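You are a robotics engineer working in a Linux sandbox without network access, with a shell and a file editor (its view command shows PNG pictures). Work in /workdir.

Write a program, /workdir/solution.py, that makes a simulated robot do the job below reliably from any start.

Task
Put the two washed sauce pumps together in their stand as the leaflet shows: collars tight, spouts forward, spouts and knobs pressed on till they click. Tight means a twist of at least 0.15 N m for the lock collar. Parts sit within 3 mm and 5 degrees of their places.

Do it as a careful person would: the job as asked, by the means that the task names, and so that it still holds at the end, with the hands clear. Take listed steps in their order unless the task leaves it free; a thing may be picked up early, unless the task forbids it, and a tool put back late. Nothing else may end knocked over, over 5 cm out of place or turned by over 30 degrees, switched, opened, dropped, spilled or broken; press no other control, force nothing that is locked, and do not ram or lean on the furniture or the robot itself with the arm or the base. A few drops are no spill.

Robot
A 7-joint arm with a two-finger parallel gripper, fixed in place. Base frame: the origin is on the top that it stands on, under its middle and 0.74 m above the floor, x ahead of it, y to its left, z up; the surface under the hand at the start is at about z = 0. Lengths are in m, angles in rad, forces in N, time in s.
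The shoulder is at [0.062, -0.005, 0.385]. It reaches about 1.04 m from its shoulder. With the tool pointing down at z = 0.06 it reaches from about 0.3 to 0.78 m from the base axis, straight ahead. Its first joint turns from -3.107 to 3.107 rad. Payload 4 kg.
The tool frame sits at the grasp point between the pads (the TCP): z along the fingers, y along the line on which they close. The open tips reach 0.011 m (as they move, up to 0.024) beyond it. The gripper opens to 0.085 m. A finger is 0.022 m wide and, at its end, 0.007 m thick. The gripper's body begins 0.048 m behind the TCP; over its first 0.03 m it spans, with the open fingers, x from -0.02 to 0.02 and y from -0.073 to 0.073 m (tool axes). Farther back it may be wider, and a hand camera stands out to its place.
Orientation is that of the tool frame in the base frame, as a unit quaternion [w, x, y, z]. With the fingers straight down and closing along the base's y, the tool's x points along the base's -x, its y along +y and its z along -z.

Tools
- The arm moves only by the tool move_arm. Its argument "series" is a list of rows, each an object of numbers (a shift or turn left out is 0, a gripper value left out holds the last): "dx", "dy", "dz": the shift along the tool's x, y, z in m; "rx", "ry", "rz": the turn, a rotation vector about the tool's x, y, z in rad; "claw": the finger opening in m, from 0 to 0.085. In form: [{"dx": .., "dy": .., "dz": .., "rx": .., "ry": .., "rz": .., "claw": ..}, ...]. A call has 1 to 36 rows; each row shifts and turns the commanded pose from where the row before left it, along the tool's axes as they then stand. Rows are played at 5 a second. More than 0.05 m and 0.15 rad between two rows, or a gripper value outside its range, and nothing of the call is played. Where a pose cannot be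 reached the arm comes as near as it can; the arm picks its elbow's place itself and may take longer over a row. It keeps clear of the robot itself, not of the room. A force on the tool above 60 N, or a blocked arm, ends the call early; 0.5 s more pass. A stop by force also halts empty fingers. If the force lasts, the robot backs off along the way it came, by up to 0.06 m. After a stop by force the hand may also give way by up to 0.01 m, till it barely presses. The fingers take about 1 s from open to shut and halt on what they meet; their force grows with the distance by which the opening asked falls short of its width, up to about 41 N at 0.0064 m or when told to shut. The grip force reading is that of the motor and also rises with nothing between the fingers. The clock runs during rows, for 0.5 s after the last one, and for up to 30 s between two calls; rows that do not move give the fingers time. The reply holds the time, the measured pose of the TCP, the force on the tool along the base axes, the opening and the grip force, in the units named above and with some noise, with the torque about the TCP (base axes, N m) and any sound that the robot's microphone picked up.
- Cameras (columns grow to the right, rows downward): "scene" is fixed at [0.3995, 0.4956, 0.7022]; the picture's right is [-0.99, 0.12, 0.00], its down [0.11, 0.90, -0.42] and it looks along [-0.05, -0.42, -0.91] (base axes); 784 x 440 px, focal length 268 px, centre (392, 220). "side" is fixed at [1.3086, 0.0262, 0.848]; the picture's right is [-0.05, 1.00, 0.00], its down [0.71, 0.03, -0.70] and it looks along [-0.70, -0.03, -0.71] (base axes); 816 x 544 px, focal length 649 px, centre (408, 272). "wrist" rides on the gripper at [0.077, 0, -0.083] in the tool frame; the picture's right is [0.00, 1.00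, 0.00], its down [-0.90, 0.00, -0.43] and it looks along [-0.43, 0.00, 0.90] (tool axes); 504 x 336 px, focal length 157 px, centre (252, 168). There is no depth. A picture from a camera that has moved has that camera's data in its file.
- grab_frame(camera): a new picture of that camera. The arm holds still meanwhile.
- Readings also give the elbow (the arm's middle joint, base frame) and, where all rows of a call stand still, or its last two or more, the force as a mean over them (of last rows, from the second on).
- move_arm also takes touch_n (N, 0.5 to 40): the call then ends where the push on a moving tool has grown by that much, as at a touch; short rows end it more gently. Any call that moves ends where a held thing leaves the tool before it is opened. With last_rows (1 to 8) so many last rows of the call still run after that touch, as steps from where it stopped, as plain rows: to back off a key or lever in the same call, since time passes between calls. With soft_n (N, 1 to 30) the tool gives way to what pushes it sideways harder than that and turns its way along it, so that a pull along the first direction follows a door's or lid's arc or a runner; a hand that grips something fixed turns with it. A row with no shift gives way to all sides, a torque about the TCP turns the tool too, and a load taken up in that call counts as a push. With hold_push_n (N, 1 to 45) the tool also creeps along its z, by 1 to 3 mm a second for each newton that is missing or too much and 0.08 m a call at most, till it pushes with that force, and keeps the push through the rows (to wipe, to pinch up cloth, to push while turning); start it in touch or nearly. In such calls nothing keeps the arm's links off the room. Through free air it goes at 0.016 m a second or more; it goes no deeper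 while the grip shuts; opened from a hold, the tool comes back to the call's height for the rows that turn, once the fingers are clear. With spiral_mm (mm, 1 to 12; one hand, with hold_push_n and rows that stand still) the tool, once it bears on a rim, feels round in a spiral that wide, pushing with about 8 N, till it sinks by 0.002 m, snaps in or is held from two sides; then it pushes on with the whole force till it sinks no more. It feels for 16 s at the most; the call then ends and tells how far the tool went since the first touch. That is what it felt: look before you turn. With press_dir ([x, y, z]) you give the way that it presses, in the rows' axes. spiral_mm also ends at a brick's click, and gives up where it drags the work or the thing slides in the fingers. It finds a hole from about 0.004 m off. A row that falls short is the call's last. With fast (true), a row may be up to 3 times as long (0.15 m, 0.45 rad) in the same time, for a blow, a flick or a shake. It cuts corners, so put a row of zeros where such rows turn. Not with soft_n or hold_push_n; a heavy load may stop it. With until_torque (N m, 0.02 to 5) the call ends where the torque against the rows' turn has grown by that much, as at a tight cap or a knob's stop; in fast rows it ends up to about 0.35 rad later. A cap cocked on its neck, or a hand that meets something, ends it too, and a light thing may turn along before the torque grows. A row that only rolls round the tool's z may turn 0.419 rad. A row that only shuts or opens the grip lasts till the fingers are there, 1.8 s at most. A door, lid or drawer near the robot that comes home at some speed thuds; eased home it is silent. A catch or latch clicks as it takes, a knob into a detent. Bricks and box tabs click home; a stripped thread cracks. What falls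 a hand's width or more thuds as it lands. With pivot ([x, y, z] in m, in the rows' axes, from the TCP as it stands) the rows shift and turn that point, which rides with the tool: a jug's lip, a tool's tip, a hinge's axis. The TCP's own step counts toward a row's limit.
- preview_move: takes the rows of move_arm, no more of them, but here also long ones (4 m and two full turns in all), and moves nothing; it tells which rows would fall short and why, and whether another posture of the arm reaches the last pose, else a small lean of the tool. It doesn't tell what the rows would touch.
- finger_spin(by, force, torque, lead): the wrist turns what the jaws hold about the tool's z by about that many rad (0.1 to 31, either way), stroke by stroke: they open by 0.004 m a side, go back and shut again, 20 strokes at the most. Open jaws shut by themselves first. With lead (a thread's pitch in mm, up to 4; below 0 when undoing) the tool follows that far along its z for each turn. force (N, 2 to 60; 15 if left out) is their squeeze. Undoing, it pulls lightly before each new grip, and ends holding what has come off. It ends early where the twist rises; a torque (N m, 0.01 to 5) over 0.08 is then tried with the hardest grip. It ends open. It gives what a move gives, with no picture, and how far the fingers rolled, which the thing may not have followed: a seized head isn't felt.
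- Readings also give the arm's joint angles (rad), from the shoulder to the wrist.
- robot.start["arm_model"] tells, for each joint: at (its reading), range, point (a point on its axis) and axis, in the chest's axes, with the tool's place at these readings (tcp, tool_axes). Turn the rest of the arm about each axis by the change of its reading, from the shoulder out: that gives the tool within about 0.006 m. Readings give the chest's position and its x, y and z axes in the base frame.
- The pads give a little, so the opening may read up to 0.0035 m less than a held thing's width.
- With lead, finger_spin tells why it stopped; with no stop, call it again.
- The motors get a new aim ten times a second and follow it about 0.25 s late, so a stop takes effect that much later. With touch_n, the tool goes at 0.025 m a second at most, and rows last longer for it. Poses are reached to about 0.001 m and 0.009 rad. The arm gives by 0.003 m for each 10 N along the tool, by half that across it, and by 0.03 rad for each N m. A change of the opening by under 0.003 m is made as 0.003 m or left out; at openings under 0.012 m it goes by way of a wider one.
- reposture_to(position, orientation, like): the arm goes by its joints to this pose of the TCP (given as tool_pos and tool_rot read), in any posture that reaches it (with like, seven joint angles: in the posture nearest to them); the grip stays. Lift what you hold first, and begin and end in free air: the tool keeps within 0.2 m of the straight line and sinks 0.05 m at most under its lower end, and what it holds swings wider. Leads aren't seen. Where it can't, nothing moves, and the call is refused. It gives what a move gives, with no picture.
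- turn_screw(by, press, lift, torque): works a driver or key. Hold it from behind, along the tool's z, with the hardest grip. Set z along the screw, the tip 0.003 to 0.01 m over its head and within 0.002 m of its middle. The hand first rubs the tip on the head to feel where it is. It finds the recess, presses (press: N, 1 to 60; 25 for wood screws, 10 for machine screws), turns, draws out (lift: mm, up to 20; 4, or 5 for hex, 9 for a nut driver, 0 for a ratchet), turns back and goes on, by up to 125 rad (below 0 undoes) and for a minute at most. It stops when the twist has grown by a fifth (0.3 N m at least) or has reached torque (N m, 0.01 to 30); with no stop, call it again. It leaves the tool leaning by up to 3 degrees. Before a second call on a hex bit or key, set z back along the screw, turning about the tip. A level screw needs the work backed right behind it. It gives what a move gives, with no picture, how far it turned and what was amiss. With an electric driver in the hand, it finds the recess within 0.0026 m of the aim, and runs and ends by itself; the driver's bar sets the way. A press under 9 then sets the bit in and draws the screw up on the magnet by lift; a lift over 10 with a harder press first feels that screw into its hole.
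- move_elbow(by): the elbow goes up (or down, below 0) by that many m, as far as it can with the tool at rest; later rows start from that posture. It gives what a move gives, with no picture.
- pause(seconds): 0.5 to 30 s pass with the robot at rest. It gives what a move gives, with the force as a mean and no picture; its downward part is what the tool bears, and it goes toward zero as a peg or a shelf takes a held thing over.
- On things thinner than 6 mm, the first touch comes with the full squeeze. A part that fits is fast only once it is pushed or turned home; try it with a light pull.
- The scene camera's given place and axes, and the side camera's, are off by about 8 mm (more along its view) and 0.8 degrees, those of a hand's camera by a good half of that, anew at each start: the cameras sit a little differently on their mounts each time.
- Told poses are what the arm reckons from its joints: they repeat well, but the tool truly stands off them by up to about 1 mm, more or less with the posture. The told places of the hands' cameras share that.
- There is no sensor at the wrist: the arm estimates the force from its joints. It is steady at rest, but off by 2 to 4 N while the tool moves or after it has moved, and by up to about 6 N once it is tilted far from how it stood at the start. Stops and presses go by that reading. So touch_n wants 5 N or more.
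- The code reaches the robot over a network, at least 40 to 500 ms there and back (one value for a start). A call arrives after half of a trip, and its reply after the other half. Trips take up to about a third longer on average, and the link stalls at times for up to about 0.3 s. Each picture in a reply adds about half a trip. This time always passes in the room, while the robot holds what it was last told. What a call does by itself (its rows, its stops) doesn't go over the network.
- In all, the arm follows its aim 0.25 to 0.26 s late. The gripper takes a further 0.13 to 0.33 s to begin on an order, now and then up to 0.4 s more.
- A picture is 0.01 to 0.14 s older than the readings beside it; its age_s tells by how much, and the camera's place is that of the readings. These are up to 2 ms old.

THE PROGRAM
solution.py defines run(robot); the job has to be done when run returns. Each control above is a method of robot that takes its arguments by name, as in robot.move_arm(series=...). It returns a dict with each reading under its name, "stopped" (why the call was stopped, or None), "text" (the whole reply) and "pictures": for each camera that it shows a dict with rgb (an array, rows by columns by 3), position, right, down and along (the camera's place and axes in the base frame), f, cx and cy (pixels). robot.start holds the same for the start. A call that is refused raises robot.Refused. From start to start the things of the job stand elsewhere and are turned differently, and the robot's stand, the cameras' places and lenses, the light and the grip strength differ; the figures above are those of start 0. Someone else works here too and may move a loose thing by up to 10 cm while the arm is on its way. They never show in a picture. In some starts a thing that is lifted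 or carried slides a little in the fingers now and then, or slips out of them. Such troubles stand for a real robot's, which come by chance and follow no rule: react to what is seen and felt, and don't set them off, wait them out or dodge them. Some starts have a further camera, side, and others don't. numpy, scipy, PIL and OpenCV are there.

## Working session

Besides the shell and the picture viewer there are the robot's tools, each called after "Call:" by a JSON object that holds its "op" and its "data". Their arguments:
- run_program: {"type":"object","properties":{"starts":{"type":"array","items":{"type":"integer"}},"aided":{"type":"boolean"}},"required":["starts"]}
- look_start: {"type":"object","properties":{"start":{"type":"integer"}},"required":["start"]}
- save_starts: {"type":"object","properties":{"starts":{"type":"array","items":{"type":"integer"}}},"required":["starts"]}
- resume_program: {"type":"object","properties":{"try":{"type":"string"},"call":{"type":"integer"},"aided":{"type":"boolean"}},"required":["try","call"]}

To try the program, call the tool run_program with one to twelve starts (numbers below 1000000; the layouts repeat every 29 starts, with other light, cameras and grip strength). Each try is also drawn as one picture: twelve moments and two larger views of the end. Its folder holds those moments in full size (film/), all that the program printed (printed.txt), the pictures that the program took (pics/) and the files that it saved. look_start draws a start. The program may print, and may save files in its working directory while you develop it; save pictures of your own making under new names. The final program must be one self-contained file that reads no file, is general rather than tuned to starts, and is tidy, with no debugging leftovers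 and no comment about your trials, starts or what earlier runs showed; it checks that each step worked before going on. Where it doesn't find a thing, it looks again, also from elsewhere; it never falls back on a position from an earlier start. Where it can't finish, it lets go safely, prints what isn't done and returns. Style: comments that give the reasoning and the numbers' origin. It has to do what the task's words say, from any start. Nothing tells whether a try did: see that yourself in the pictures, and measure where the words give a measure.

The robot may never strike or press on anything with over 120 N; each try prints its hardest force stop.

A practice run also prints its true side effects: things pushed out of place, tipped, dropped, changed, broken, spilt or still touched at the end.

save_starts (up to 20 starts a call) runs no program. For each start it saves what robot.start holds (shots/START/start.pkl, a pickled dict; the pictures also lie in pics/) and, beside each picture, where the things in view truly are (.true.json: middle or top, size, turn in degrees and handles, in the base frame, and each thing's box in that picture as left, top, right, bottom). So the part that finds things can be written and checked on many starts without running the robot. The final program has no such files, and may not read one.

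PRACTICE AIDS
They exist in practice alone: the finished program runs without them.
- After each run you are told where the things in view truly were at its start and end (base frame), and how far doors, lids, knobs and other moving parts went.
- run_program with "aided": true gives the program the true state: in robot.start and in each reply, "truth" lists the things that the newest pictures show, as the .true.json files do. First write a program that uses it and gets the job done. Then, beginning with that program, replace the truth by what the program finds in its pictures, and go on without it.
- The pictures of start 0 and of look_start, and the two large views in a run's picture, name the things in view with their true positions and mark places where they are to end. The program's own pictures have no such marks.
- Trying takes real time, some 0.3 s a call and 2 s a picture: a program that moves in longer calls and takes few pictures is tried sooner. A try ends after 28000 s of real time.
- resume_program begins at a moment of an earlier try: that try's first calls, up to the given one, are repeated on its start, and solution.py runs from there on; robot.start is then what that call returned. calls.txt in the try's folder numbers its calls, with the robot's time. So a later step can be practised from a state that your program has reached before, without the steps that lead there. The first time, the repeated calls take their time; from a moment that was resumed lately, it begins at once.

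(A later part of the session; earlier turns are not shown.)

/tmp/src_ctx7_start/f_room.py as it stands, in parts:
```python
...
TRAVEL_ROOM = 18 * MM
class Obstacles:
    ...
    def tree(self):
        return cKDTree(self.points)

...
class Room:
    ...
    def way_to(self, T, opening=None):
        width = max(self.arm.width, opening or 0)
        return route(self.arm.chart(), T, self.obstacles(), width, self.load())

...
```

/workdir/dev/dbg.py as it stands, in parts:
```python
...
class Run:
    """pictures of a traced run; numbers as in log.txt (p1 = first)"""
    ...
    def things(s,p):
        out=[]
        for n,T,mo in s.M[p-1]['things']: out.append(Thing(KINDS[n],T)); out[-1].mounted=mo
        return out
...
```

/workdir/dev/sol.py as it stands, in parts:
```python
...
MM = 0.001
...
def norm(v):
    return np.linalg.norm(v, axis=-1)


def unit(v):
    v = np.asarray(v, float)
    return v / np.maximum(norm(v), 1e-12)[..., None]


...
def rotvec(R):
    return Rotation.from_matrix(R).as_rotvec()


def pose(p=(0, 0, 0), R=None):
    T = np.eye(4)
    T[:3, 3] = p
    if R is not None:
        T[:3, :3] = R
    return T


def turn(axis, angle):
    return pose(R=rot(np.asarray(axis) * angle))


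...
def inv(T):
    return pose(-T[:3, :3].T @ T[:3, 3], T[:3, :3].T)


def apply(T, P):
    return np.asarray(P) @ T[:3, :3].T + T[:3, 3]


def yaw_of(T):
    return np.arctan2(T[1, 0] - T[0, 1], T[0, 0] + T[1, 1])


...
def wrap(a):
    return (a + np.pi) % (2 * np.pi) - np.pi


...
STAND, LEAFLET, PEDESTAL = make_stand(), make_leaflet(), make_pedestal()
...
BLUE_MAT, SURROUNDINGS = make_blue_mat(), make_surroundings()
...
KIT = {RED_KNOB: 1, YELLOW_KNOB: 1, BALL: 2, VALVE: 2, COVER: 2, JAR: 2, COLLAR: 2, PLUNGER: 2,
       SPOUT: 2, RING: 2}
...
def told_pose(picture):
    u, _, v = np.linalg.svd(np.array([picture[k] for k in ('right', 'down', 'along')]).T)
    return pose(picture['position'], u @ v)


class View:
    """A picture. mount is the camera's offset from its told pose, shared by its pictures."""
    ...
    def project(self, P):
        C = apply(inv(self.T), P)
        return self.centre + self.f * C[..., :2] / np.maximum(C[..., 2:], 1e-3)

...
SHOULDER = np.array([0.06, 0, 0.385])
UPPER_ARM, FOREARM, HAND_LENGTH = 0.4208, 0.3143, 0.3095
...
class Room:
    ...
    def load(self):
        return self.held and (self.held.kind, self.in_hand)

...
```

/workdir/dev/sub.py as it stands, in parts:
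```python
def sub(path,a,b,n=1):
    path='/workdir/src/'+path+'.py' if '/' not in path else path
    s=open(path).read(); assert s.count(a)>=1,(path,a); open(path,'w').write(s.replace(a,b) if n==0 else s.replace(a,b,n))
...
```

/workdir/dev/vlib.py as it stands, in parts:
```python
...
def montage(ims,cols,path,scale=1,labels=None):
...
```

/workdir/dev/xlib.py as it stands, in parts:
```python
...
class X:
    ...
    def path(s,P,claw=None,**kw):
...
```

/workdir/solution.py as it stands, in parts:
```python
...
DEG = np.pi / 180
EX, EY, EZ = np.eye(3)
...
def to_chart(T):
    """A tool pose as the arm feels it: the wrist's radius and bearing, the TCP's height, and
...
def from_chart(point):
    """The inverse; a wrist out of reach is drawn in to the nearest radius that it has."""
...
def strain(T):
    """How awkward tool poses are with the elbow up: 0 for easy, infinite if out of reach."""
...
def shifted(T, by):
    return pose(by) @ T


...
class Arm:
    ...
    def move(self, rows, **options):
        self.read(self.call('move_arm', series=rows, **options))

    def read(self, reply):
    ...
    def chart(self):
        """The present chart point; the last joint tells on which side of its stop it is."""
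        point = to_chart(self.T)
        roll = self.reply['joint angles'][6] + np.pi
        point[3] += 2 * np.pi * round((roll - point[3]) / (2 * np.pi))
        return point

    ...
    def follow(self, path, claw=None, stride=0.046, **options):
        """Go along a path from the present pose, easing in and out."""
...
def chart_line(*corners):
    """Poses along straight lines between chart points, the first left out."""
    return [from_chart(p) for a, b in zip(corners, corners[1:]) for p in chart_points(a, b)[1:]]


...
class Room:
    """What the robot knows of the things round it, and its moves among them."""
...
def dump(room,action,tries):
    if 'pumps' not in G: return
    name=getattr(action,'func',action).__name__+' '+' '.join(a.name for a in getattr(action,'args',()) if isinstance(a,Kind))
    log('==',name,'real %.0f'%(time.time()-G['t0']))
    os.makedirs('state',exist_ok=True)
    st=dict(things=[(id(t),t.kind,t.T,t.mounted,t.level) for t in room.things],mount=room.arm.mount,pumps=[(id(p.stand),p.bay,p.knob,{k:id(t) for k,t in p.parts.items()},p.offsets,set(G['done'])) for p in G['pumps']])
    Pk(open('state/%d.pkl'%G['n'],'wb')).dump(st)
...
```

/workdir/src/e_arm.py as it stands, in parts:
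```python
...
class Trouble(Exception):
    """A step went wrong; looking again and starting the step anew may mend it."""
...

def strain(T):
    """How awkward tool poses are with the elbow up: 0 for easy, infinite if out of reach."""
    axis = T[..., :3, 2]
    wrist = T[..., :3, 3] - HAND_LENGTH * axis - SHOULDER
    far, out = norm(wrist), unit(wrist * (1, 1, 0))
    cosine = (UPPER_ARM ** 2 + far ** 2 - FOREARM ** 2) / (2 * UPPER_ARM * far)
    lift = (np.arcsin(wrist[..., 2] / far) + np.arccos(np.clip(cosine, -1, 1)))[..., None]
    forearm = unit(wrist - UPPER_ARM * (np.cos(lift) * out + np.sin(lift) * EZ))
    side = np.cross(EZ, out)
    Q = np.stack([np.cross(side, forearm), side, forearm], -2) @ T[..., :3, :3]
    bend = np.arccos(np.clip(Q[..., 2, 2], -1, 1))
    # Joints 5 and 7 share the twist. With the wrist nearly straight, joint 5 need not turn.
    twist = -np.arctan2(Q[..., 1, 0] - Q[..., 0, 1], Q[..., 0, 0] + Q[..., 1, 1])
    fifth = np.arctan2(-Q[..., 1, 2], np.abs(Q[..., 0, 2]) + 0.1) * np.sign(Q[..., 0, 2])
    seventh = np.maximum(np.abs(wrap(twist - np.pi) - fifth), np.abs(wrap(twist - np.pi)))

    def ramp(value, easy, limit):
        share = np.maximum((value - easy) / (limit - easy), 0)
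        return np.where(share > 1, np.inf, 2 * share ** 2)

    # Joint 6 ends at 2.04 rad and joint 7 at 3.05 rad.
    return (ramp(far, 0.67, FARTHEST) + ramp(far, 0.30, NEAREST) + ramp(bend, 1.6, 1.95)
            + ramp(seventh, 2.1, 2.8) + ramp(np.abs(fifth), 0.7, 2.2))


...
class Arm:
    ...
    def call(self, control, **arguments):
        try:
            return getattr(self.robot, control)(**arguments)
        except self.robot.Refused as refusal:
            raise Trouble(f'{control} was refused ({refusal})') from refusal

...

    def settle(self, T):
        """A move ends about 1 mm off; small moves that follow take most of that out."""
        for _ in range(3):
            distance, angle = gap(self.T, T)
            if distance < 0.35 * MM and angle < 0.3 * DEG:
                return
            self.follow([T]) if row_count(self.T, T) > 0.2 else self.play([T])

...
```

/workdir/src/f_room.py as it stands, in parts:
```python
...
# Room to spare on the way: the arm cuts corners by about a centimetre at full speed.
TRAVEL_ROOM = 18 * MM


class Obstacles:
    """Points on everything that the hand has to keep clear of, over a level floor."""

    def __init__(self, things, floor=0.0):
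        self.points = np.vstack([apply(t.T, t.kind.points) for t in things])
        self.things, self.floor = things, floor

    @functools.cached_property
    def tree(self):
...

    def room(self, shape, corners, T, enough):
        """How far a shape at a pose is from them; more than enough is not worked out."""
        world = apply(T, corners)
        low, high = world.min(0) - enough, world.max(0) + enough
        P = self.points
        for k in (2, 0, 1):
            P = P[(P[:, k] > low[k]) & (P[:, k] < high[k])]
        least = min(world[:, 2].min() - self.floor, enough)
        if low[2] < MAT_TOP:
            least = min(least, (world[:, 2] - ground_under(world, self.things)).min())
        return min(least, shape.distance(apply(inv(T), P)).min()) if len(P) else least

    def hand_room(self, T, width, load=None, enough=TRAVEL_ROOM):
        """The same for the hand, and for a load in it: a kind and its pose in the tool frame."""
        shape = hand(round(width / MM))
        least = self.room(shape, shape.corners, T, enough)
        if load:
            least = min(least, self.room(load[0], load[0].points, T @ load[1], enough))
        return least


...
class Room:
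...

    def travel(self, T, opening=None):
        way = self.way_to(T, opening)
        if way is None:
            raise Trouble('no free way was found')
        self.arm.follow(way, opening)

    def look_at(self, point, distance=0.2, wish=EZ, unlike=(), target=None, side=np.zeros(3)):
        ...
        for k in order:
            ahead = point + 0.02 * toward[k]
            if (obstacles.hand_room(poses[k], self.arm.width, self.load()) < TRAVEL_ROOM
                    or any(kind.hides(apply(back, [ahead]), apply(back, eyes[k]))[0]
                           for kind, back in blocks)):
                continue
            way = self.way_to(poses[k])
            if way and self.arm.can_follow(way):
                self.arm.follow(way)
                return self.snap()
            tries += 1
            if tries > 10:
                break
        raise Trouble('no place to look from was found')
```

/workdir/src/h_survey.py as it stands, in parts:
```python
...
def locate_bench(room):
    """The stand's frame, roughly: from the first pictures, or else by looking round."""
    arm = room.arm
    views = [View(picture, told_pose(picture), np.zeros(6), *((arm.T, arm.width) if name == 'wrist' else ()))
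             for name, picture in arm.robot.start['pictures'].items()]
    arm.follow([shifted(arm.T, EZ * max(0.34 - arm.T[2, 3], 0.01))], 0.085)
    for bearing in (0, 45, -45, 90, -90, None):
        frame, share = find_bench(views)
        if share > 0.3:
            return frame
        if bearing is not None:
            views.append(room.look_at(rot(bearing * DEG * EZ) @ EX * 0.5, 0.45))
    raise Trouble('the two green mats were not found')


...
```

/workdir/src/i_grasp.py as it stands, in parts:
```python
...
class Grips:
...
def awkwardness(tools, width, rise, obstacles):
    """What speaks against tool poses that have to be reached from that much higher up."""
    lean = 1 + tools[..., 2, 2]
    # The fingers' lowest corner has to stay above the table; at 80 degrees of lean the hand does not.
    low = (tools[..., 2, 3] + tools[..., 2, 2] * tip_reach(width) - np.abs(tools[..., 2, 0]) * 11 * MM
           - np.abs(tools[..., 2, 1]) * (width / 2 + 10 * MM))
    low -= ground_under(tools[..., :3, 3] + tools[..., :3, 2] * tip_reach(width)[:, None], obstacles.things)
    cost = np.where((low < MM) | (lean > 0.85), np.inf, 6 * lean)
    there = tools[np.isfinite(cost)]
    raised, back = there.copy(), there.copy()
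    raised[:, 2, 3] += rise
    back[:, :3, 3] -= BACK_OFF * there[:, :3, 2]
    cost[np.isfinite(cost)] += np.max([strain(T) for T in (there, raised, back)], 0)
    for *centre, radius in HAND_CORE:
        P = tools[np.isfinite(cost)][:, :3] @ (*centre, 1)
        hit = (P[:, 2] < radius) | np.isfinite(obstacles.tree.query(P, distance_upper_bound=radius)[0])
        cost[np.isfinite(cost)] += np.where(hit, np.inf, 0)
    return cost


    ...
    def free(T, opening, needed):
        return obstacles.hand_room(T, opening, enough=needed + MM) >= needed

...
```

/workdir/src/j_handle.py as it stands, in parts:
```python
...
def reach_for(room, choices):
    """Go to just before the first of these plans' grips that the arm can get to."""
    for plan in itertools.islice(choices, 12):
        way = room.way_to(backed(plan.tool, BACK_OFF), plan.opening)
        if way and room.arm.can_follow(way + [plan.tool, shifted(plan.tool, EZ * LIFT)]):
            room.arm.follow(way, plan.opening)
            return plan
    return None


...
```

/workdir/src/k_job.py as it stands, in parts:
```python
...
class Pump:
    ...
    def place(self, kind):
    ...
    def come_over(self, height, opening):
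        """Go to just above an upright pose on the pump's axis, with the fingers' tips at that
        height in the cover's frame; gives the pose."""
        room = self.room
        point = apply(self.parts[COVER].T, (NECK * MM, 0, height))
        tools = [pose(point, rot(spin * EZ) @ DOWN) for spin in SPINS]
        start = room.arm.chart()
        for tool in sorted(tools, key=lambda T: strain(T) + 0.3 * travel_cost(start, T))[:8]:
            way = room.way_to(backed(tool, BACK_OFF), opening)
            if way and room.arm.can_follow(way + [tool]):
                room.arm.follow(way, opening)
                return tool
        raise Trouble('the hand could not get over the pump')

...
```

```bash
cd /workdir && cat build.py
cat > dev/x_elbow.py <<'E'
import pickle
def run(robot):
    room=Room(robot); arm=room.arm; L=[]; rng=np.random.default_rng(1)
    def note(tag): L.append((tag,arm.T.copy(),np.array(arm.reply['joint angles']),np.array(arm.reply['elbow']),arm.reply['t'],arm.stop))
    note('start'); arm.follow([shifted(arm.T,EZ*0.1)]); note('move')
    for k in range(26):
        while True:
            lean=rng.choice([0,20,40,60,60])*DEG; a=rng.uniform(0,6.28)
            p=np.array([rng.uniform(0.28,0.62),rng.uniform(-0.2,0.2),rng.uniform(0.33,0.38),rng.uniform(0.6,5.6),lean*np.cos(a),lean*np.sin(a)])
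            T=from_chart(p)
            if np.isfinite(strain(T)) and T[0,3]>0.3: break
        way=chart_line(arm.chart(),to_chart(T))
        try:
            L.append(('way',way))
            arm.follow(way); note('move')
            arm.move([{'dz':0.0}]*6); note('idle')
            if k%2:
                arm.read(robot.move_elbow(by=0.2)); note('elbow')
                if k<4: print(arm.reply['text'])
                arm.move([{'dz':0.0}]*6); note('idle')
            arm.follow([shifted(arm.T,-EZ*0.04)],stride=0.004); note('down')
        except Trouble as e: print(k,e); note('trouble')
    pickle.dump((L,robot.start['arm_model']),open('elbow.pkl','wb'))
E
python3 build.py dev/x_elbow.py 2>&1 | tail -3; tail -5 solution.py
```

```text
import glob,sys
src=''.join(open(f).read() for f in sorted(glob.glob('/workdir/src/*.py')))
open('/workdir/dev/sol.py','w').write(src)
if len(sys.argv)>1:
    open('/workdir/solution.py','w').write(src if sys.argv[1]=='final' else "import sys\nsys.path.insert(0,'/workdir/dev')\n"+src+open('/workdir/dev/'+sys.argv[1]+'.py').read())
    open('/workdir/solution.py','w').write(src if sys.argv[1]=='final' else "import sys\nsys.path.insert(0,'/workdir/dev')\n"+src+open('/workdir/dev/'+sys.argv[1]+'.py').read())
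                                                                                                                                  ~~~~^^^^^^^^^^^^^^^^^^^^^^^^^^^^^^^^^^^
FileNotFoundError: [Errno 2] No such file or directory: '/workdir/dev/dev/x_elbow.py.py'
```

```bash
cd /workdir && python3 build.py x_elbow; tail -3 solution.py
```

```text
            arm.follow([shifted(arm.T,-EZ*0.04)],stride=0.004); note('down')
        except Trouble as e: print(k,e); note('trouble')
    pickle.dump((L,robot.start['arm_model']),open('elbow.pkl','wb'))
```

Call:
{"op": "run_program", "data": {"starts": [174], "aided": true}}

```text
start 174: the program ran to its end; ended at 278 s after 105 calls; force stops 0; side effects: none; picture: runs/030_start174/film.png
truly, at the start (base frame, m): sauce jar middle [0.312, -0.343, 0.06], turned -44.0 degrees; pump cover middle [0.16, -0.207, 0.055], turned 79.0 degrees; valve ball middle [0.518, 0.449, 0.009], turned -45.0 degrees; pump plunger middle [0.542, 0.203, 0.077], turned -135.0 degrees; portion ring middle [0.618, -0.052, 0.008], turned 85.0 degrees; outlet valve middle [0.722, 0.09, 0.019], turned 140.0 degrees; sauce jar middle [0.433, -0.141, 0.062], turned 31.0 degrees; pump cover middle [0.307, -0.024, 0.063], turned -115.0 degrees; valve ball middle [0.506, 0.222, 0.017], turned -67.0 degrees; pump plunger middle [0.584, 0.245, 0.077], turned -135.0 degrees; portion ring middle [0.39, 0.079, 0.008], turned -1.0 degrees; outlet valve middle [0.807, 0.073, 0.011], turned -91.0 degrees; lock collar middle [0.712, 0.146, 0.017], turned -135.0 degrees; ketchup knob middle [0.764, 0.198, 0.021], turned -135.0 degrees; sauce spout middle [0.628, 0.281, 0.04], turned 45.0 degrees; lock collar middle [0.677, 0.211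, 0.017], turned -179.0 degrees
truly, at the end (base frame, m): sauce jar middle [0.312, -0.343, 0.06], turned -44.0 degrees; pump cover middle [0.16, -0.207, 0.055], turned 79.0 degrees; valve ball middle [0.518, 0.449, 0.009], turned -45.0 degrees; pump plunger middle [0.542, 0.203, 0.077], turned -135.0 degrees; portion ring middle [0.618, -0.052, 0.008], turned 85.0 degrees; outlet valve middle [0.722, 0.09, 0.019], turned 140.0 degrees; sauce jar middle [0.433, -0.141, 0.062], turned 31.0 degrees; pump cover middle [0.307, -0.024, 0.063], turned -115.0 degrees; valve ball middle [0.506, 0.222, 0.017], turned -67.0 degrees; pump plunger middle [0.584, 0.245, 0.077], turned -135.0 degrees; portion ring middle [0.39, 0.079, 0.008], turned -1.0 degrees; outlet valve middle [0.807, 0.073, 0.011], turned -91.0 degrees; lock collar middle [0.712, 0.146, 0.017], turned -135.0 degrees; ketchup knob middle [0.764, 0.198, 0.021], turned -135.0 degrees; sauce spout middle [0.628, 0.281, 0.04], turned 45.0 degrees; lock collar middle [0.677, 0.211, 0.017], turned -179.0 degrees
t: 18.6
tool_pos: [0.653, 0.1048, 0.3313]
tool_rot: [0.038, 0.765, 0.547, 0.339]
force: [-4.7, 1.7, -2.1]
torque: [-0.24, -0.85, -0.45]
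gripper_width: 0.0851
gripper_force: 0.0
joint angles: [-0.129, 0.443, -0.201, 1.817, -0.71, 0.337, 1.827]
elbow: [0.237, -0.028, 0.765]
out of reach, approached as far as the arm can: row 1
chest position: [-0.0, 0.0001, 0.3849]
chest axes: [[1.0, 0.0, 0.0], [0.0, 1.0, 0.0], [0.0, 0.0, 1.0]]
t: 41.8
tool_pos: [0.6703, 0.2543, 0.3581]
tool_rot: [-0.302, 0.81, -0.476, -0.164]
force: [-0.2, 0.7, -0.1]
torque: [-0.18, -0.03, -0.12]
gripper_width: 0.0851
gripper_force: 0.0
joint angles: [0.164, 0.803, 0.169, 1.037, -0.848, 1.344, -0.894]
elbow: [0.3599, 0.044, 0.6759]
out of reach, approached as far as the arm can: row 1
chest position: [-0.0, 0.0001, 0.3849]
chest axes: [[1.0, 0.0, 0.0], [0.0, 1.0, 0.0], [0.0, 0.0, 1.0]]
```

```bash
cd /workdir && cat > dev/t30.py <<'E'
from dbg import *
L,model=pickle.load(open('/workdir/runs/030_start174/elbow.pkl','rb'))
def circle(T):
    w=T[:3,3]-HAND_LENGTH*T[:3,2]; d=w-SHOULDER; far=norm(d); a=(UPPER_ARM**2+far**2-FOREARM**2)/(2*far); r=np.sqrt(max(UPPER_ARM**2-a*a,0))
    u=unit(np.cross(EZ,d)); v=np.cross(unit(d),u); return w,SHOULDER+a*unit(d),r,u,v
if __name__=='__main__':
  print(model)
  for row in L:
    if row[0]=='way': continue
    tag,T,q,e,t,stop=row
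    w,c,r,u,v=circle(T); s=np.arctan2((e-c)@u,(e-c)@v)
    ss=np.arange(-120,121)*DEG; E=c+r*(np.cos(ss)[:,None]*v+np.sin(ss)[:,None]*u); b=np.arccos(unit(w-E)@T[:3,2])
    ch=to_chart(T)
    if tag!='idle' or abs(s-last)>0.02: print('%-6s r%.2f roll%.1f lean(%.0f %.0f) swivel %4.0f  side %4.0f | straightest %4.0f bend0 %.2f'%(tag,ch[0],ch[3],ch[4]/DEG,ch[5]/DEG,s/DEG,1000*r*np.sin(s),ss[b.argmin()]/DEG,b[120]),np.round(q,2),stop[:30])
    last=s
E
cd dev && python3 t30.py
```

```text
{'at': [0.26512, 0.50754, -0.41766, 1.39609, 0.20735, 1.28177, 2.44556], 'range': [[-3.05433, 3.05433], [-2.19911, 2.19911], [-3.05433, 3.05433], [0.03491, 2.53073], [-3.05433, 3.05433], [-2.04204, 2.04204], [-3.05433, 3.05433]], 'point': [[0.06, 0.0, -0.1283], [0.0614, -0.0052, 0.0], [0.1618, 0.0155, 0.1839], [0.2567, 0.0473, 0.369], [0.4064, 0.1802, 0.3108], [0.4843, 0.2454, 0.2805], [0.4841, 0.2455, 0.1131]], 'axis': [[0.0, 0.0, 1.0], [-0.262, 0.9651, 0.0], [-0.469, -0.1273, -0.874], [-0.5817, 0.7892, 0.1972], [-0.736, -0.6138, 0.2855], [-0.6405, 0.768, -0.0001], [0.0003, 0.0004, 1.0]], 'slides': [False, False, False, False, False, False, False], 'tcp': [0.4841, 0.2454, -0.029], 'tool_axes': [[-1.0, 0.0008, 0.0003], [0.0008, 1.0, -0.0004], [-0.0003, -0.0004, -1.0]]}
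start  r0.49 roll5.8 lean(0 0) swivel  -14  side  -58 | straightest    0 bend0 1.26 [ 0.26  0.51 -0.42  1.4   0.21  1.28  2.44] 
move   r0.49 roll5.8 lean(0 0) swivel  -15  side  -52 | straightest    0 bend0 1.57 [ 0.28  0.47 -0.44  1.13  0.19  1.58  2.47] 
move   r0.33 roll2.7 lean(38 -12) swivel   -2  side  -11 | straightest  -39 bend0 0.85 [ 0.12  0.23 -0.07  2.08 -0.94  0.84  0.23] 
down   r0.33 roll2.7 lean(38 -12) swivel   -2  side  -11 | straightest  -38 bend0 0.77 [ 0.13  0.31 -0.05  2.14 -1.06  0.76  0.4 ] 
move   r0.42 roll4.4 lean(19 -35) swivel   -7  side  -32 | straightest  -18 bend0 0.40 [-0.13  0.44 -0.2   1.82 -0.71  0.34  1.83] 
elbow  r0.42 roll4.4 lean(19 -35) swivel   -6  side  -31 | straightest  -18 bend0 0.39 [-0.13  0.44 -0.2   1.82 -0.71  0.34  1.83] 
down   r0.42 roll4.4 lean(19 -35) swivel  -11  side  -55 | straightest  -19 bend0 0.34 [-0.22  0.53 -0.34  1.87 -0.77  0.2   1.94] 
move   r0.55 roll1.3 lean(-29 53) swivel   62  side  206 | straightest   52 bend0 1.91 [ 0.52  1.11  1.31  1.45 -0.09  1.76 -1.13] 
down   r0.55 roll1.3 lean(-29 53) swivel   62  side  210 | straightest   47 bend0 1.83 [ 0.52  1.16  1.27  1.48 -0.14  1.71 -1.17] 
move   r0.61 roll2.0 lean(40 -5) swivel   32  side   95 | straightest  -41 bend0 1.29 [ 0.41  0.88  0.75  1.05 -1.24  1.57 -0.76] 
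elbow  r0.61 roll2.0 lean(40 -5) swivel    5  side   17 | straightest  -41 bend0 1.29 [ 0.16  0.8   0.17  1.04 -0.85  1.34 -0.89] 
down   r0.61 roll2.0 lean(40 -5) swivel    5  side   17 | straightest  -40 bend0 1.22 [ 0.16  0.84  0.16  1.1  -0.86  1.27 -0.82] 
move   r0.61 roll3.7 lean(21 33) swivel   -6  side  -19 | straightest  -31 bend0 1.85 [-0.04  0.83 -0.09  1.06 -0.32  1.84  0.54] 
down   r0.61 roll3.7 lean(21 33) swivel   -6  side  -19 | straightest  -29 bend0 1.76 [-0.04  0.87 -0.09  1.11 -0.31  1.75  0.58] 
move   r0.59 roll2.9 lean(-30 -26) swivel   23  side   72 | straightest   29 bend0 0.90 [ 0.07  0.81  0.56  1.11  0.12  0.8  -0.26] 
elbow  r0.59 roll2.9 lean(-30 -26) swivel   19  side   61 | straightest   30 bend0 0.90 [ 0.04  0.8   0.48  1.11  0.21  0.81 -0.31] 
down   r0.59 roll2.9 lean(-30 -26) swivel   20  side   66 | straightest   30 bend0 0.83 [ 0.05  0.84  0.49  1.17  0.22  0.72 -0.35] 
move   r0.50 roll1.9 lean(55 23) swivel   -5  side  -20 | straightest  -63 bend0 1.50 [ 0.08  0.66 -0.09  1.62 -0.89  1.46 -0.86] 
down   r0.50 roll1.9 lean(55 23) swivel   -5  side  -22 | straightest  -61 bend0 1.44 [ 0.08  0.73 -0.09  1.65 -0.9   1.4  -0.79] 
move   r0.45 roll4.7 lean(-20 -1) swivel   -8  side  -34 | straightest   22 bend0 1.12 [-0.07  0.44 -0.24  1.6   0.49  1.16  1.3 ] 
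elbow  r0.45 roll4.7 lean(-20 -1) swivel   -8  side  -35 | straightest   22 bend0 1.12 [-0.06  0.44 -0.24  1.6   0.49  1.16  1.3 ] 
down   r0.45 roll4.7 lean(-20 -1) swivel   -8  side  -36 | straightest   22 bend0 1.02 [-0.06  0.48 -0.22  1.67  0.52  1.06  1.24] 
move   r0.55 roll1.6 lean(-24 -55) swivel   27  side  105 | straightest   27 bend0 0.36 [ 0.24  0.81  0.68  1.42 -0.25  0.05 -1.46] 
down   r0.55 roll1.6 lean(-25 -55) swivel   27  side  106 | straightest   29 bend0 0.38 [ 0.23  0.87  0.65  1.46 -0.27 -0.03 -1.46] 
move   r0.57 roll2.0 lean(25 -32) swivel  -13  side  -47 | straightest  -24 bend0 0.73 [ 0.    0.74 -0.29  1.2  -0.34  0.67 -0.97] 
elbow  r0.57 roll2.0 lean(25 -32) swivel   -4  side  -14 | straightest  -24 bend0 0.73 [ 0.12  0.72 -0.05  1.21 -0.58  0.72 -0.82] 
down   r0.57 roll2.0 lean(25 -32) swivel   -5  side  -20 | straightest  -24 bend0 0.65 [ 0.1   0.77 -0.09  1.26 -0.61  0.62 -0.75] 
move   r0.50 roll2.0 lean(0 0) swivel    6  side   24 | straightest    0 bend0 1.33 [ 0.24  0.48  0.25  1.34 -0.12  1.33 -1.04] 
down   r0.50 roll2.0 lean(0 0) swivel    6  side   25 | straightest    0 bend0 1.21 [ 0.24  0.51  0.24  1.43 -0.13  1.22 -1.03] 
move   r0.55 roll3.0 lean(-26 -31) swivel    9  side   34 | straightest   25 bend0 0.69 [ 0.33  0.7   0.27  1.32  0.44  0.62 -0.41] 
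elbow  r0.55 roll3.0 lean(-26 -31) swivel    9  side   34 | straightest   25 bend0 0.69 [ 0.33  0.7   0.27  1.32  0.44  0.62 -0.41] 
down   r0.55 roll3.0 lean(-26 -31) swivel   11  side   42 | straightest   26 bend0 0.62 [ 0.35  0.75  0.3   1.38  0.46  0.53 -0.47] 
move   r0.42 roll4.0 lean(16 -12) swivel  -15  side  -68 | straightest  -16 bend0 0.87 [-0.34  0.42 -0.53  1.71 -0.06  0.83  0.77] 
down   r0.43 roll4.0 lean(16 -12) swivel  -15  side  -73 | straightest  -16 bend0 0.76 [-0.32  0.48 -0.51  1.77 -0.04  0.71  0.77] 
move   r0.58 roll4.4 lean(19 -36) swivel  -26  side  -88 | straightest  -18 bend0 0.63 [-0.21  0.82 -0.57  1.18  0.19  0.58  1.18] 
elbow  r0.58 roll4.4 lean(19 -36) swivel  -10  side  -35 | straightest  -18 bend0 0.63 [-0.04  0.76 -0.2   1.18 -0.3   0.59  1.5 ] 
down   r0.58 roll4.4 lean(19 -36) swivel  -11  side  -41 | straightest  -19 bend0 0.55 [-0.06  0.81 -0.23  1.24 -0.3   0.5   1.54] 
move   r0.52 roll0.6 lean(0 0) swivel   37  side  131 | straightest    0 bend0 1.29 [ 0.41  0.68  1.02  1.34 -0.57  1.43 -2.06] 
down   r0.52 roll0.6 lean(0 0) swivel   37  side  137 | straightest    0 bend0 1.18 [ 0.41  0.72  0.99  1.42 -0.6   1.33 -2.03] 
move   r0.42 roll2.5 lean(-2 20) swivel   13  side   58 | straightest    3 bend0 1.49 [ 0.28  0.36  0.61  1.69 -0.11  1.5  -0.45] 
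elbow  r0.42 roll2.5 lean(-2 20) swivel    6  side   26 | straightest    3 bend0 1.49 [ 0.08  0.33  0.31  1.68 -0.04  1.49 -0.55] 
down   r0.42 roll2.5 lean(-2 20) swivel    6  side   29 | straightest    3 bend0 1.37 [ 0.07  0.38  0.31  1.75 -0.06  1.37 -0.55] 
move   r0.42 roll4.7 lean(0 -0) swivel   -7  side  -32 | straightest    0 bend0 1.20 [-0.05  0.34 -0.26  1.61  0.09  1.2   1.43] 
down   r0.43 roll4.7 lean(0 -0) swivel   -7  side  -35 | straightest    0 bend0 1.08 [-0.05  0.38 -0.26  1.69  0.1   1.09  1.42] 
move   r0.37 roll1.2 lean(-0 -0) swivel    3  side   17 | straightest    0 bend0 1.16 [ 0.38  0.19  0.34  1.8  -0.07  1.16 -1.83] 
elbow  r0.37 roll1.2 lean(-0 -0) swivel    3  side   17 | straightest    0 bend0 1.16 [ 0.38  0.19  0.34  1.8  -0.07  1.16 -1.82] 
down   r0.37 roll1.2 lean(0 0) swivel    4  side   21 | straightest    0 bend0 1.04 [ 0.37  0.24  0.33  1.88 -0.09  1.04 -1.8 ] 
move   r0.42 roll3.5 lean(-14 14) swivel   -1  side   -5 | straightest   20 bend0 1.37 [0.07 0.34 0.   1.68 0.25 1.37 0.32] 
down   r0.42 roll3.5 lean(-14 14) swivel   -1  side   -6 | straightest   19 bend0 1.25 [0.07 0.39 0.01 1.76 0.26 1.25 0.28] 
move   r0.40 roll1.2 lean(-6 -39) swivel    9  side   43 | straightest    6 bend0 0.25 [ 0.28  0.39  0.41  1.86 -0.31  0.24 -1.68] 
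elbow  r0.40 roll1.2 lean(-6 -39) swivel    9  side   43 | straightest    6 bend0 0.25 [ 0.28  0.39  0.41  1.86 -0.31  0.24 -1.68] 
down   r0.40 roll1.2 lean(-6 -40) swivel    7  side   34 | straightest    6 bend0 0.14 [ 0.2   0.44  0.3   1.91 -0.36  0.12 -1.64] 
move   r0.55 roll5.2 lean(0 0) swivel  -30  side  -97 | straightest    0 bend0 1.38 [-0.24  0.71 -0.71  1.13  0.44  1.45  1.75] 
down   r0.55 roll5.2 lean(0 0) swivel  -29  side -101 | straightest    0 bend0 1.27 [-0.24  0.74 -0.7   1.22  0.46  1.34  1.73] 
move   r0.45 roll1.7 lean(-22 -56) swivel   21  side   98 | straightest   25 bend0 0.41 [ 0.24  0.65  0.63  1.81 -0.17 -0.21 -1.38] 
elbow  r0.45 roll1.7 lean(-22 -56) swivel    8  side   40 | straightest   25 bend0 0.41 [ 0.03  0.59  0.29  1.8  -0.74 -0.3  -0.68] 
down   r0.45 roll1.7 lean(-22 -56) swivel    6  side   27 | straightest   27 bend0 0.48 [-0.04  0.66  0.19  1.83 -0.65 -0.41 -0.77] 
move   r0.55 roll3.2 lean(-20 -1) swivel   29  side   98 | straightest   22 bend0 1.34 [ 0.32  0.68  0.79  1.22 -0.13  1.3   0.35] 
down   r0.55 roll3.2 lean(-20 -1) swivel   30  side  106 | straightest   21 bend0 1.24 [ 0.33  0.72  0.8   1.3  -0.17  1.2   0.35] 
move   r0.61 roll4.8 lean(-0 -0) swivel    8  side   21 | straightest    0 bend0 1.47 [ 0.05  0.78  0.23  0.9  -0.16  1.48  1.78] 
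elbow  r0.61 roll4.8 lean(-0 -0) swivel    8  side   21 | straightest    0 bend0 1.47 [ 0.05  0.78  0.23  0.9  -0.16  1.48  1.78] 
down   r0.61 roll4.8 lean(-0 -0) swivel    8  side   22 | straightest    0 bend0 1.36 [ 0.05  0.8   0.22  0.99 -0.16  1.37  1.78] 
move   r0.34 roll4.8 lean(-6 -60) swivel   -1  side   -4 | straightest    7 bend0 0.50 [-0.04  0.44  0.02  2.15 -0.16 -0.5   1.86] 
down   r0.34 roll4.8 lean(-6 -60) swivel   -1  side   -5 | straightest    7 bend0 0.64 [-0.04  0.54  0.01  2.18 -0.14 -0.63  1.83] 
move   r0.61 roll3.2 lean(0 0) swivel   32  side   75 | straightest    0 bend0 1.55 [ 0.31  0.84  0.74  0.83 -0.53  1.62  0.33] 
elbow  r0.61 roll3.2 lean(0 0) swivel   18  side   43 | straightest    0 bend0 1.55 [ 0.21  0.8   0.44  0.82 -0.31  1.57  0.23] 
down   r0.61 roll3.2 lean(0 0) swivel   17  side   46 | straightest    0 bend0 1.43 [ 0.22  0.81  0.43  0.93 -0.31  1.46  0.24] 
```

```bash
cd /workdir && cat > dev/t31.py <<'E'
from t30 import *
at=np.array(model['at']); P0=np.array(model['point'])+[0,0,0.3849]; A0=unit(model['axis']); T0=pose(np.array(model['tcp'])+[0,0,0.3849],np.array(model['tool_axes']).T)
def fk(q):
    M=np.eye(4); P=[];A=[]
    for p,a,d in zip(P0,A0,q-at):
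        P.append(apply(M,p)); A.append(M[:3,:3]@a); M=M@pose(p)@turn(a,d)@pose(-p)
    return np.array(P),np.array(A),M@T0
def go(q,way,W=np.ones(7),pull=0,q0=None,it=3,lam=1e-4,rw=1):
    for T in way:
        for k in range(it):
            P,A,X=fk(q); J=np.vstack([np.cross(A,X[:3,3]-P).T,rw*A.T]); e=np.r_[T[:3,3]-X[:3,3],rw*rotvec(T[:3,:3]@X[:3,:3].T)]
            Jw=J*W; Pi=W[:,None]*(Jw.T@np.linalg.inv(Jw@Jw.T+lam*np.eye(6)))
            q=q+Pi@e
            if pull: q=q+pull*(np.eye(7)-Pi@J)@(q0-q)
    return q
cases=[]
prev=None
for i,row in enumerate(L):
    if row[0]=='way' and L[i+1][0]=='move': cases.append((L[i-1][2],row[1],L[i+1][2],L[i+1][3]))
def errs(**k): return np.array([norm(fk(go(q,w,**k))[0][3]-e) for q,w,q1,e in cases])*1000
print('fk',np.round([norm(fk(q1)[0][3]-e)*1000 for q,w,q1,e in cases]))
print('plain',np.round(errs()))
for pull in (0.003,0.01,0.03):
    for name,q0 in (('zero',np.zeros(7)),('start',at),('mid',np.mean(model['range'],1))):
        e=errs(pull=pull,q0=q0); print(pull,name,e.mean().round(),e.max().round())
E
cd dev && python3 t31.py
```

```text
fk [0. 1. 1. 0. 1. 1. 1. 1. 1. 1. 1. 0. 1. 0. 1. 1. 0. 0. 1. 1. 0. 1. 1. 1. 1. 1.]
plain [ 3.  4.  9.  1.  4.  2.  2.  2.  1.  2.  1.  1.  2.  2.  2.  1.  2.  1.  1.  1.  2.  4.  5.  1. 10.  4.]
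0.003 zero 9.0 45.0
0.003 start 8.0 27.0
0.003 mid 9.0 45.0
0.01 zero 23.0 95.0
0.01 start 19.0 62.0
0.01 mid 23.0 93.0
0.03 zero 38.0 132.0
0.03 start 33.0 114.0
0.03 mid 37.0 129.0
```

```bash
cd /workdir
cat > dev/t32.py <<'E'
from dbg import *
import sys
ims=[]
for run,p in [('029_start157',30),('029_start155',30),('029_start146',30),('028_start145',30)]:
    R=Run(run); th=R.things(p); F=[t for t in th if t.kind is STAND][0].T
    print(run,[(t.kind.name,round(wrap(yaw_of(t.T)-yaw_of(F))/DEG,1),np.round(apply(inv(F),t.T[:3,3])[:2],3)) for t in th if t.kind not in KIT])
    for cam in ('scene',):
        j=json.load(open(R.dir+f'/pics/000_{cam}.json')); im=np.array(Image.open(R.dir+f'/pics/000_{cam}.png').convert('RGB'))
        j['rgb']=im
        try: v=View(j,told_pose(j),np.zeros(6))
        except Exception as e: print(j.keys()); raise
        im=im.copy()
        for x,c in ((-0.5,(0,255,0)),(-0.6,(255,0,0)),(-0.7,(0,0,255))):
            for y in np.arange(-1,1,0.04):
                X=apply(F,(x,y,0))
                if apply(inv(v.T),X)[2]>0.05: cv2.circle(im,tuple(int(a) for a in v.project(X)),2,c,-1)
        ims.append(cv2.resize(im,(784,440)))
montage(ims,2,'/tmp/a.png')
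E
cd dev && python3 t32.py
```

```text
029_start157 [('pedestal', np.float64(-45.0), array([-0.386,  0.44 ])), ('stand', np.float64(0.0), array([0., 0.])), ('parts mat', np.float64(-0.0), array([0.009, 0.248])), ('jar mat', np.float64(-6.5), array([-0.   , -0.258])), ('leaflet', np.float64(0.2), array([-0.183, -0.009])), ('surroundings', np.float64(-0.1), array([0., 0.])), ('blue mat', np.float64(0.3), array([-0.178, -0.537]))]
029_start155 [('pedestal', np.float64(-45.1), array([-0.385,  0.39 ])), ('stand', np.float64(0.0), array([-0., -0.])), ('parts mat', np.float64(-0.3), array([0.01, 0.25])), ('jar mat', np.float64(2.7), array([ 0.008, -0.244])), ('leaflet', np.float64(3.0), array([-0.209, -0.041])), ('surroundings', np.float64(-0.1), array([0.001, 0.   ])), ('blue mat', np.float64(-0.0), array([-0.18 , -0.538]))]
029_start146 [('pedestal', np.float64(-44.9), array([-0.386,  0.389])), ('stand', np.float64(0.0), array([-0.,  0.])), ('parts mat', np.float64(0.4), array([0.009, 0.247])), ('jar mat', np.float64(3.6), array([ 0.009, -0.237])), ('leaflet', np.float64(6.5), array([-0.212,  0.007])), ('surroundings', np.float64(-0.2), array([ 0., -0.])), ('blue mat', np.float64(-0.2), array([-0.179, -0.538]))]
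028_start145 [('pedestal', np.float64(45.0), array([-0.336, -0.36 ])), ('stand', np.float64(0.0), array([0., 0.])), ('parts mat', np.float64(-0.3), array([0.01 , 0.251])), ('jar mat', np.float64(0.1), array([ 0.01 , -0.251])), ('leaflet', np.float64(-2.1), array([-0.207,  0.061])), ('surroundings', np.float64(-0.0), array([-0., -0.])), ('blue mat', np.float64(-0.1), array([-0.179, -0.541]))]
```

View /tmp/a.png

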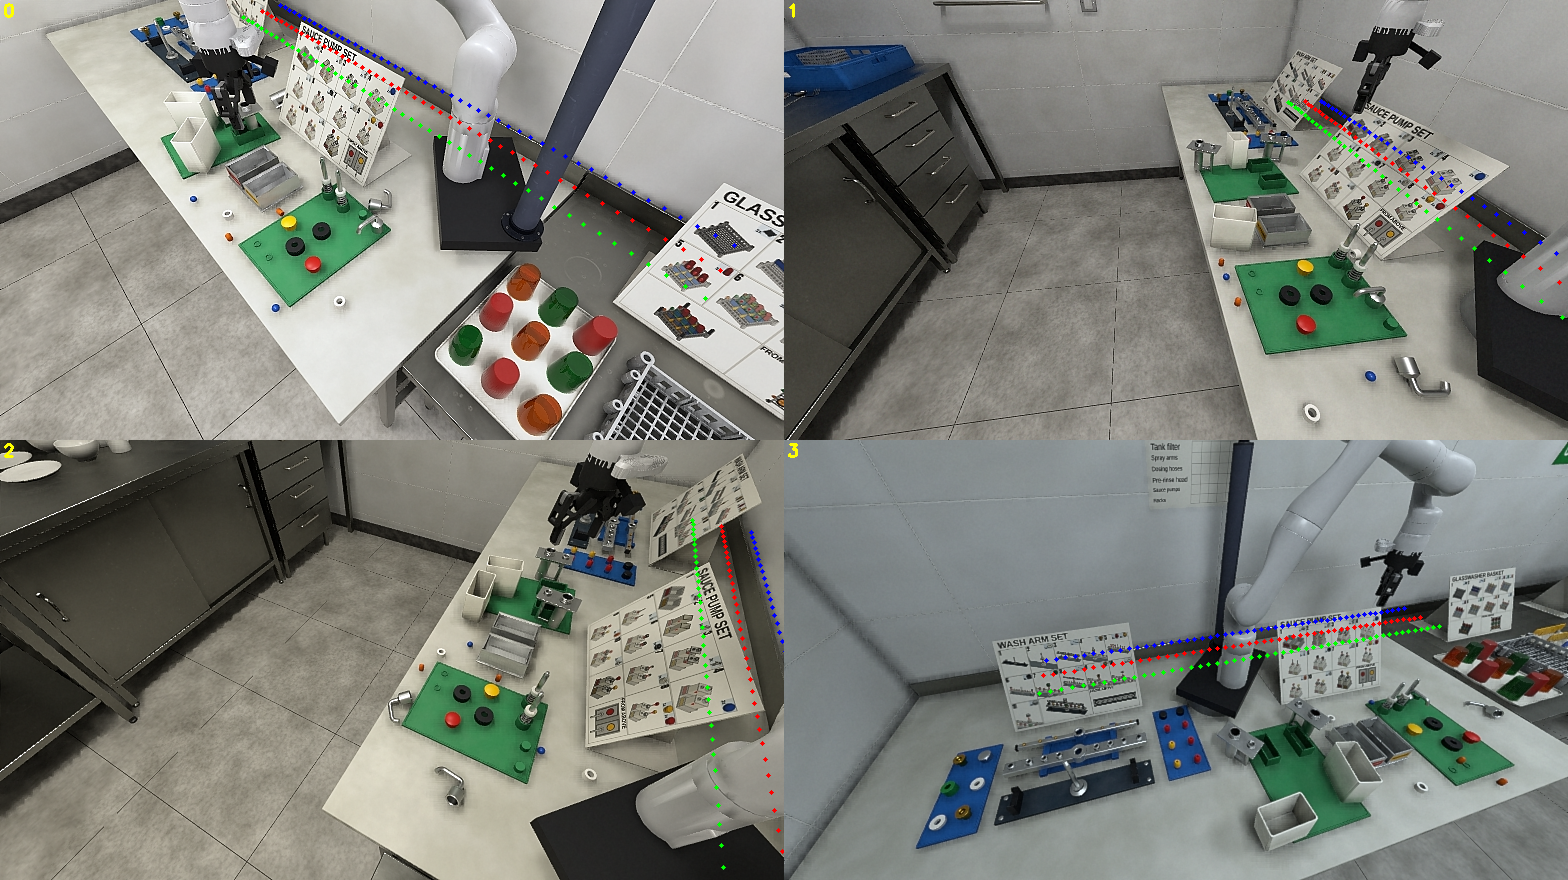

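```bash
cd /workdir && grep -n "follow(way\|follow(chart\|\*\*options" src/*.py; python3 - <<'E'
import sys; sys.path.insert(0,'/workdir/dev')
from sub import sub,between
f='src/e_arm.py'
sub(f,'''def strain(T):
    """How awkward tool poses are with the elbow up: 0 for easy, infinite if out of reach."""
    axis = T[..., :3, 2]
    wrist = T[..., :3, 3] - HAND_LENGTH * axis - SHOULDER
    far, out = norm(wrist), unit(wrist * (1, 1, 0))
    cosine = (UPPER_ARM ** 2 + far ** 2 - FOREARM ** 2) / (2 * UPPER_ARM * far)
    lift = (np.arcsin(wrist[..., 2] / far) + np.arccos(np.clip(cosine, -1, 1)))[..., None]
    forearm = unit(wrist - UPPER_ARM * (np.cos(lift) * out + np.sin(lift) * EZ))
    side = np.cross(EZ, out)
''','''def wrist_and_elbow(T):
    """Where the two are at these tool poses, with the elbow as high as it goes."""
    reach = T[..., :3, 3] - HAND_LENGTH * T[..., :3, 2] - SHOULDER
    far, out = norm(reach), unit(reach * (1, 1, 0))
    cosine = (UPPER_ARM ** 2 + far ** 2 - FOREARM ** 2) / (2 * UPPER_ARM * far)
    lift = (np.arcsin(reach[..., 2] / far) + np.arccos(np.clip(cosine, -1, 1)))[..., None]
    return SHOULDER + reach, SHOULDER + UPPER_ARM * (np.cos(lift) * out + np.sin(lift) * EZ)


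def strain(T):
    """How awkward tool poses are with the elbow up: 0 for easy, infinite if out of reach."""
    wrist, elbow = wrist_and_elbow(T)
    far, forearm, side = norm(wrist - SHOULDER), unit(wrist - elbow), unit(np.cross(EZ, wrist - SHOULDER))
''')
sub(f,'''    def settle(self, T):''','''    def elbows(self, path):
        """Where the elbow would be along a path. The arm turns its joints as little as it can."""
        model, chest = self.robot.start['arm_model'], np.array(self.reply['chest position'])
        angles = np.array(self.reply['joint angles'])
        for goal in path:
            for _ in range(2):
                motion, points, axes = pose(chest), [], []
                for point, axis, angle in zip(np.array(model['point']), unit(model['axis']), angles - model['at']):
                    points.append(apply(motion, point))
                    axes.append(motion[:3, :3] @ axis)
                    motion = motion @ pose(point) @ turn(axis, angle) @ pose(-point)
                T = motion @ pose(model['tcp'], np.transpose(model['tool_axes']))
                rates = np.hstack([np.cross(axes, T[:3, 3] - points), axes]).T
                error = np.r_[(goal - T)[:3, 3], rotvec(goal[:3, :3] @ T[:3, :3].T)]
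                angles = angles + rates.T @ np.linalg.solve(rates @ rates.T + 1e-4 * np.eye(6), error)
            yield points[3]

    def settle(self, T):''')
f='src/f_room.py'
sub(f,'''TRAVEL_ROOM = 18 * MM
''','''TRAVEL_ROOM = 18 * MM
# The table's back edge, at the wall, is 0.6 m behind the stand; 2 cm more are kept free.
WALL = 0.58
# Half the thickness of the forearm and the elbow, with a centimetre to spare.
ARM_RADIUS = 55 * MM
''')
sub(f,'''        self.things, self.floor = things, floor
''','''        self.things, self.floor = things, floor
        self.wall = next((inv(t.T)[0] for t in things if t.kind is SURROUNDINGS), np.array([0, 0, 0, 1.0]))
''')
sub(f,'''    def room(self, shape, corners, T, enough):''','''    def from_wall(self, P):
        return P @ self.wall[:3] + self.wall[3] + WALL

    def forearm_room(self, T):
        """How far the lower half of the forearm is from them at these tool poses."""
        wrist, elbow = wrist_and_elbow(T)
        P = np.linspace(wrist, (wrist + elbow) / 2, 4)
        return self.tree.query(P, distance_upper_bound=ARM_RADIUS + 2 * TRAVEL_ROOM)[0].min(0) - ARM_RADIUS

    def room(self, shape, corners, T, enough):''')
sub(f,'''        least = min(world[:, 2].min() - self.floor, enough)
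''','''        least = min(world[:, 2].min() - self.floor, self.from_wall(world).min(), enough)
''')
sub(f,'''        least = self.room(shape, shape.corners, T, enough)
''','''        least = min(self.room(shape, shape.corners, T, enough), self.forearm_room(T))
''')
sub(f,'''    def travel(self, T, opening=None):
        way = self.way_to(T, opening)
        if way is None:
            raise Trouble('no free way was found')
        self.arm.follow(way, opening)
''','''    def go(self, way, opening=None):
        """Follow a way. As the hand turns the elbow sags aside, towards the wall or the bench;
        the hand waits while it is raised again. That leaves it up to 75 mm off its highest place."""
        obstacles, least = self.obstacles(), 0
        while way:
            highest = wrist_and_elbow(np.array(way))[1]
            allowed = np.clip(obstacles.from_wall(highest) - ARM_RADIUS, 0.075, 0.18)
            sagging = np.flatnonzero(norm(np.array(list(self.arm.elbows(way))) - highest) > allowed)
            count = max(min(sagging, default=len(way)), least)
            if count:
                self.arm.follow(way[:count], opening)
            way, least = way[count:], 4
            if way:
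                self.arm.read(self.arm.call('move_elbow', by=0.3))

    def travel(self, T, opening=None):
        way = self.way_to(T, opening)
        if way is None:
            raise Trouble('no free way was found')
        self.go(way, opening)
''')
sub(f,"                self.arm.follow(way)\n","                self.go(way)\n")
sub('src/j_handle.py',"room.arm.follow(way, plan.opening)","room.go(way, plan.opening)")
sub('src/k_job.py',"room.arm.follow(way, opening)","room.go(way, opening)")
sub('src/i_grasp.py',"        hit = (P[:, 2] < radius) | np.isfinite(obstacles.tree.query(P, distance_upper_bound=radius)[0])\n","        hit = np.minimum(P[:, 2], obstacles.from_wall(P)) < radius\n        hit |= np.isfinite(obstacles.tree.query(P, distance_upper_bound=radius)[0])\n")
sub('src/h_survey.py',"for bearing in (0, 45, -45, 90, -90, None):","for bearing in (0, 30, -30, None):")
E
sed -n 1,25p dev/t26.py; grep -n "def find_bench" -A32 src/g_find.py; python3 - <<'E'
import pickle
s=pickle.load(open('/workdir/shots/0/start.pkl','rb')); print(s.keys())
E
```

```text
src/e_arm.py:112:    def move(self, rows, **options):
src/e_arm.py:113:        self.read(self.call('move_arm', series=rows, **options))
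src/e_arm.py:131:    def play(self, poses, claw=None, **options):
src/e_arm.py:137:            self.move(rows, **options)
src/e_arm.py:145:    def follow(self, path, claw=None, stride=0.046, **options):
src/e_arm.py:152:        self.play([blend(path[k], path[k + 1], p - k) for k, p in places], claw, **options)
src/f_room.py:171:        self.arm.follow(way, opening)
src/f_room.py:199:            if way and self.arm.can_follow(way):
src/f_room.py:200:                self.arm.follow(way)
src/j_handle.py:78:        if way and room.arm.can_follow(way + [plan.tool, shifted(plan.tool, EZ * LIFT)]):
src/j_handle.py:79:            room.arm.follow(way, plan.opening)
src/k_job.py:183:            if way and room.arm.can_follow(way + [tool]):
src/k_job.py:184:                room.arm.follow(way, opening)
src/k_job.py:382:        room.arm.follow(chart_line(here, at_height(here, max(here[2], 0.36))))
from dbg import *
from t8 import fake,desc
import sol,time,sys,resource
R=Run(sys.argv[1]); room=fake(0); room.things=R.things(int(sys.argv[2])); kind=KINDS[sys.argv[3]]; X=np.array(eval(sys.argv[4]))
th=min(room.loose(kind),key=lambda t:norm(t.middle-X))
for cr in (False,True):
    th.cramped=cr; t0=time.time(); g=grips_of(kind,cr); t1=time.time()
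    p=next(plans(room,th,all_rests(room,th)),None); print(cr,len(g.T),p and (desc(p,kind),np.round(apply(inv(p.tool),th.middle)*1000,1)),'%.1f %.1f'%(t1-t0,time.time()-t1),resource.getrusage(0).ru_maxrss//1000,'MB')
th.cramped=False
def fake_move(room,thing,rests):
    p=next(sure_plans(room,thing,rests),None); print('aside',thing.kind.name,p and desc(p,thing.kind))
    if p: thing.T=p.place.T
    return bool(p)
sol.move_aside=fake_move; t0=time.time()
stand=room.of(STAND)[0]
if not any(t.mounted for t in room.things): clear_round_stand(room,[Pump(room,stand,-0.0488,RED_KNOB),Pump(room,stand,0.0488,YELLOW_KNOB)])
else: make_room(room,th)
print(th.cramped,time.time()-t0)
109:def find_bench(views):
110-    """The stand's frame, roughly, from the two green mats at its sides; and the share of the
111-    less visible mat that shows."""
112-    sweep = Sweep(views, np.eye(4), (-0.6, -1.1), (1.2, 1.1), 0.01)
113-    green = (sweep.colour('green', MAT_TOP) > 0.2).astype(np.float32)
114-    x, y = np.meshgrid(*[np.arange(-45, 46) * 0.01] * 2)
115-    best = (-1, None, 0)
116-    for yaw in np.arange(0, 360, 5) * DEG:
117-        ahead, left = np.cos(yaw) * x + np.sin(yaw) * y, np.cos(yaw) * y - np.sin(yaw) * x
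118-        shares = []
119-        for place in MAT_PLACES.values():
120-            mat = (np.abs(ahead - place[0]) < MAT_HALF[0]) & (np.abs(left - place[1]) < MAT_HALF[1])
121-            shares.append(cv2.filter2D(green, -1, (mat / mat.sum()).astype(np.float32),
122-                                       borderType=cv2.BORDER_CONSTANT))
123-        # The stand faces the table's front, and so away from the robot.
124-        score = (shares[0] + shares[1]) * (np.cos(yaw) * sweep.x + np.sin(yaw) * sweep.y > 0)
125-        cell = np.unravel_index(score.argmax(), score.shape)
126-        if score[cell] > best[0]:
127-            best = (score[cell], sweep.place(*cell) @ flat(0, 0, 0, yaw), min(s[cell] for s in shares))
128-    return best[1:]
129-
130-
131-def find_fixtures(views, frame, mount):
132-    """The stand, the two mats and the leaflet. The camera's mount is fitted along with them."""
133-    sweep = Sweep(views, frame, (-0.5, -0.5), (0.25, 0.5), 4 * MM)
134-    headings = np.arange(-12, 12.1, 1.5) * DEG
135-    fixtures = [Thing(kind, sweep.best(kind, np.eye(4), headings, 1, sweep.only_near(*at, 0.09))[0][1], views)
136-                for kind, at in {STAND: (0, 0), **MAT_PLACES}.items()]
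137-    calibrate(mount, fixtures, fixtures, (8, 6, 5, 4, 4, 3, 3, 2, 2, 2, 1.5, 1.5))
138-    # The leaflet stands behind the stand and leans back by 31 degrees. Its foot can be mistaken
139-    # for other lines, so each guess is checked by all four edges in the board's own plane.
140-    sweep = Sweep(views, fixtures[0].T, (-0.55, -0.45), (0, 0.45), 4 * MM)
141-    behind, leaning = sweep.only_near(-0.24, 0, 0.16), up(6 * MM) @ turn(EY, 59 * DEG)
dict_keys(['stopped', 'text', 't', 'tool_pos', 'tool_rot', 'force', 'torque', 'gripper_width', 'gripper_force', 'joint angles', 'elbow', 'chest position', 'chest axes', 'pictures', 'arm_model'])
```

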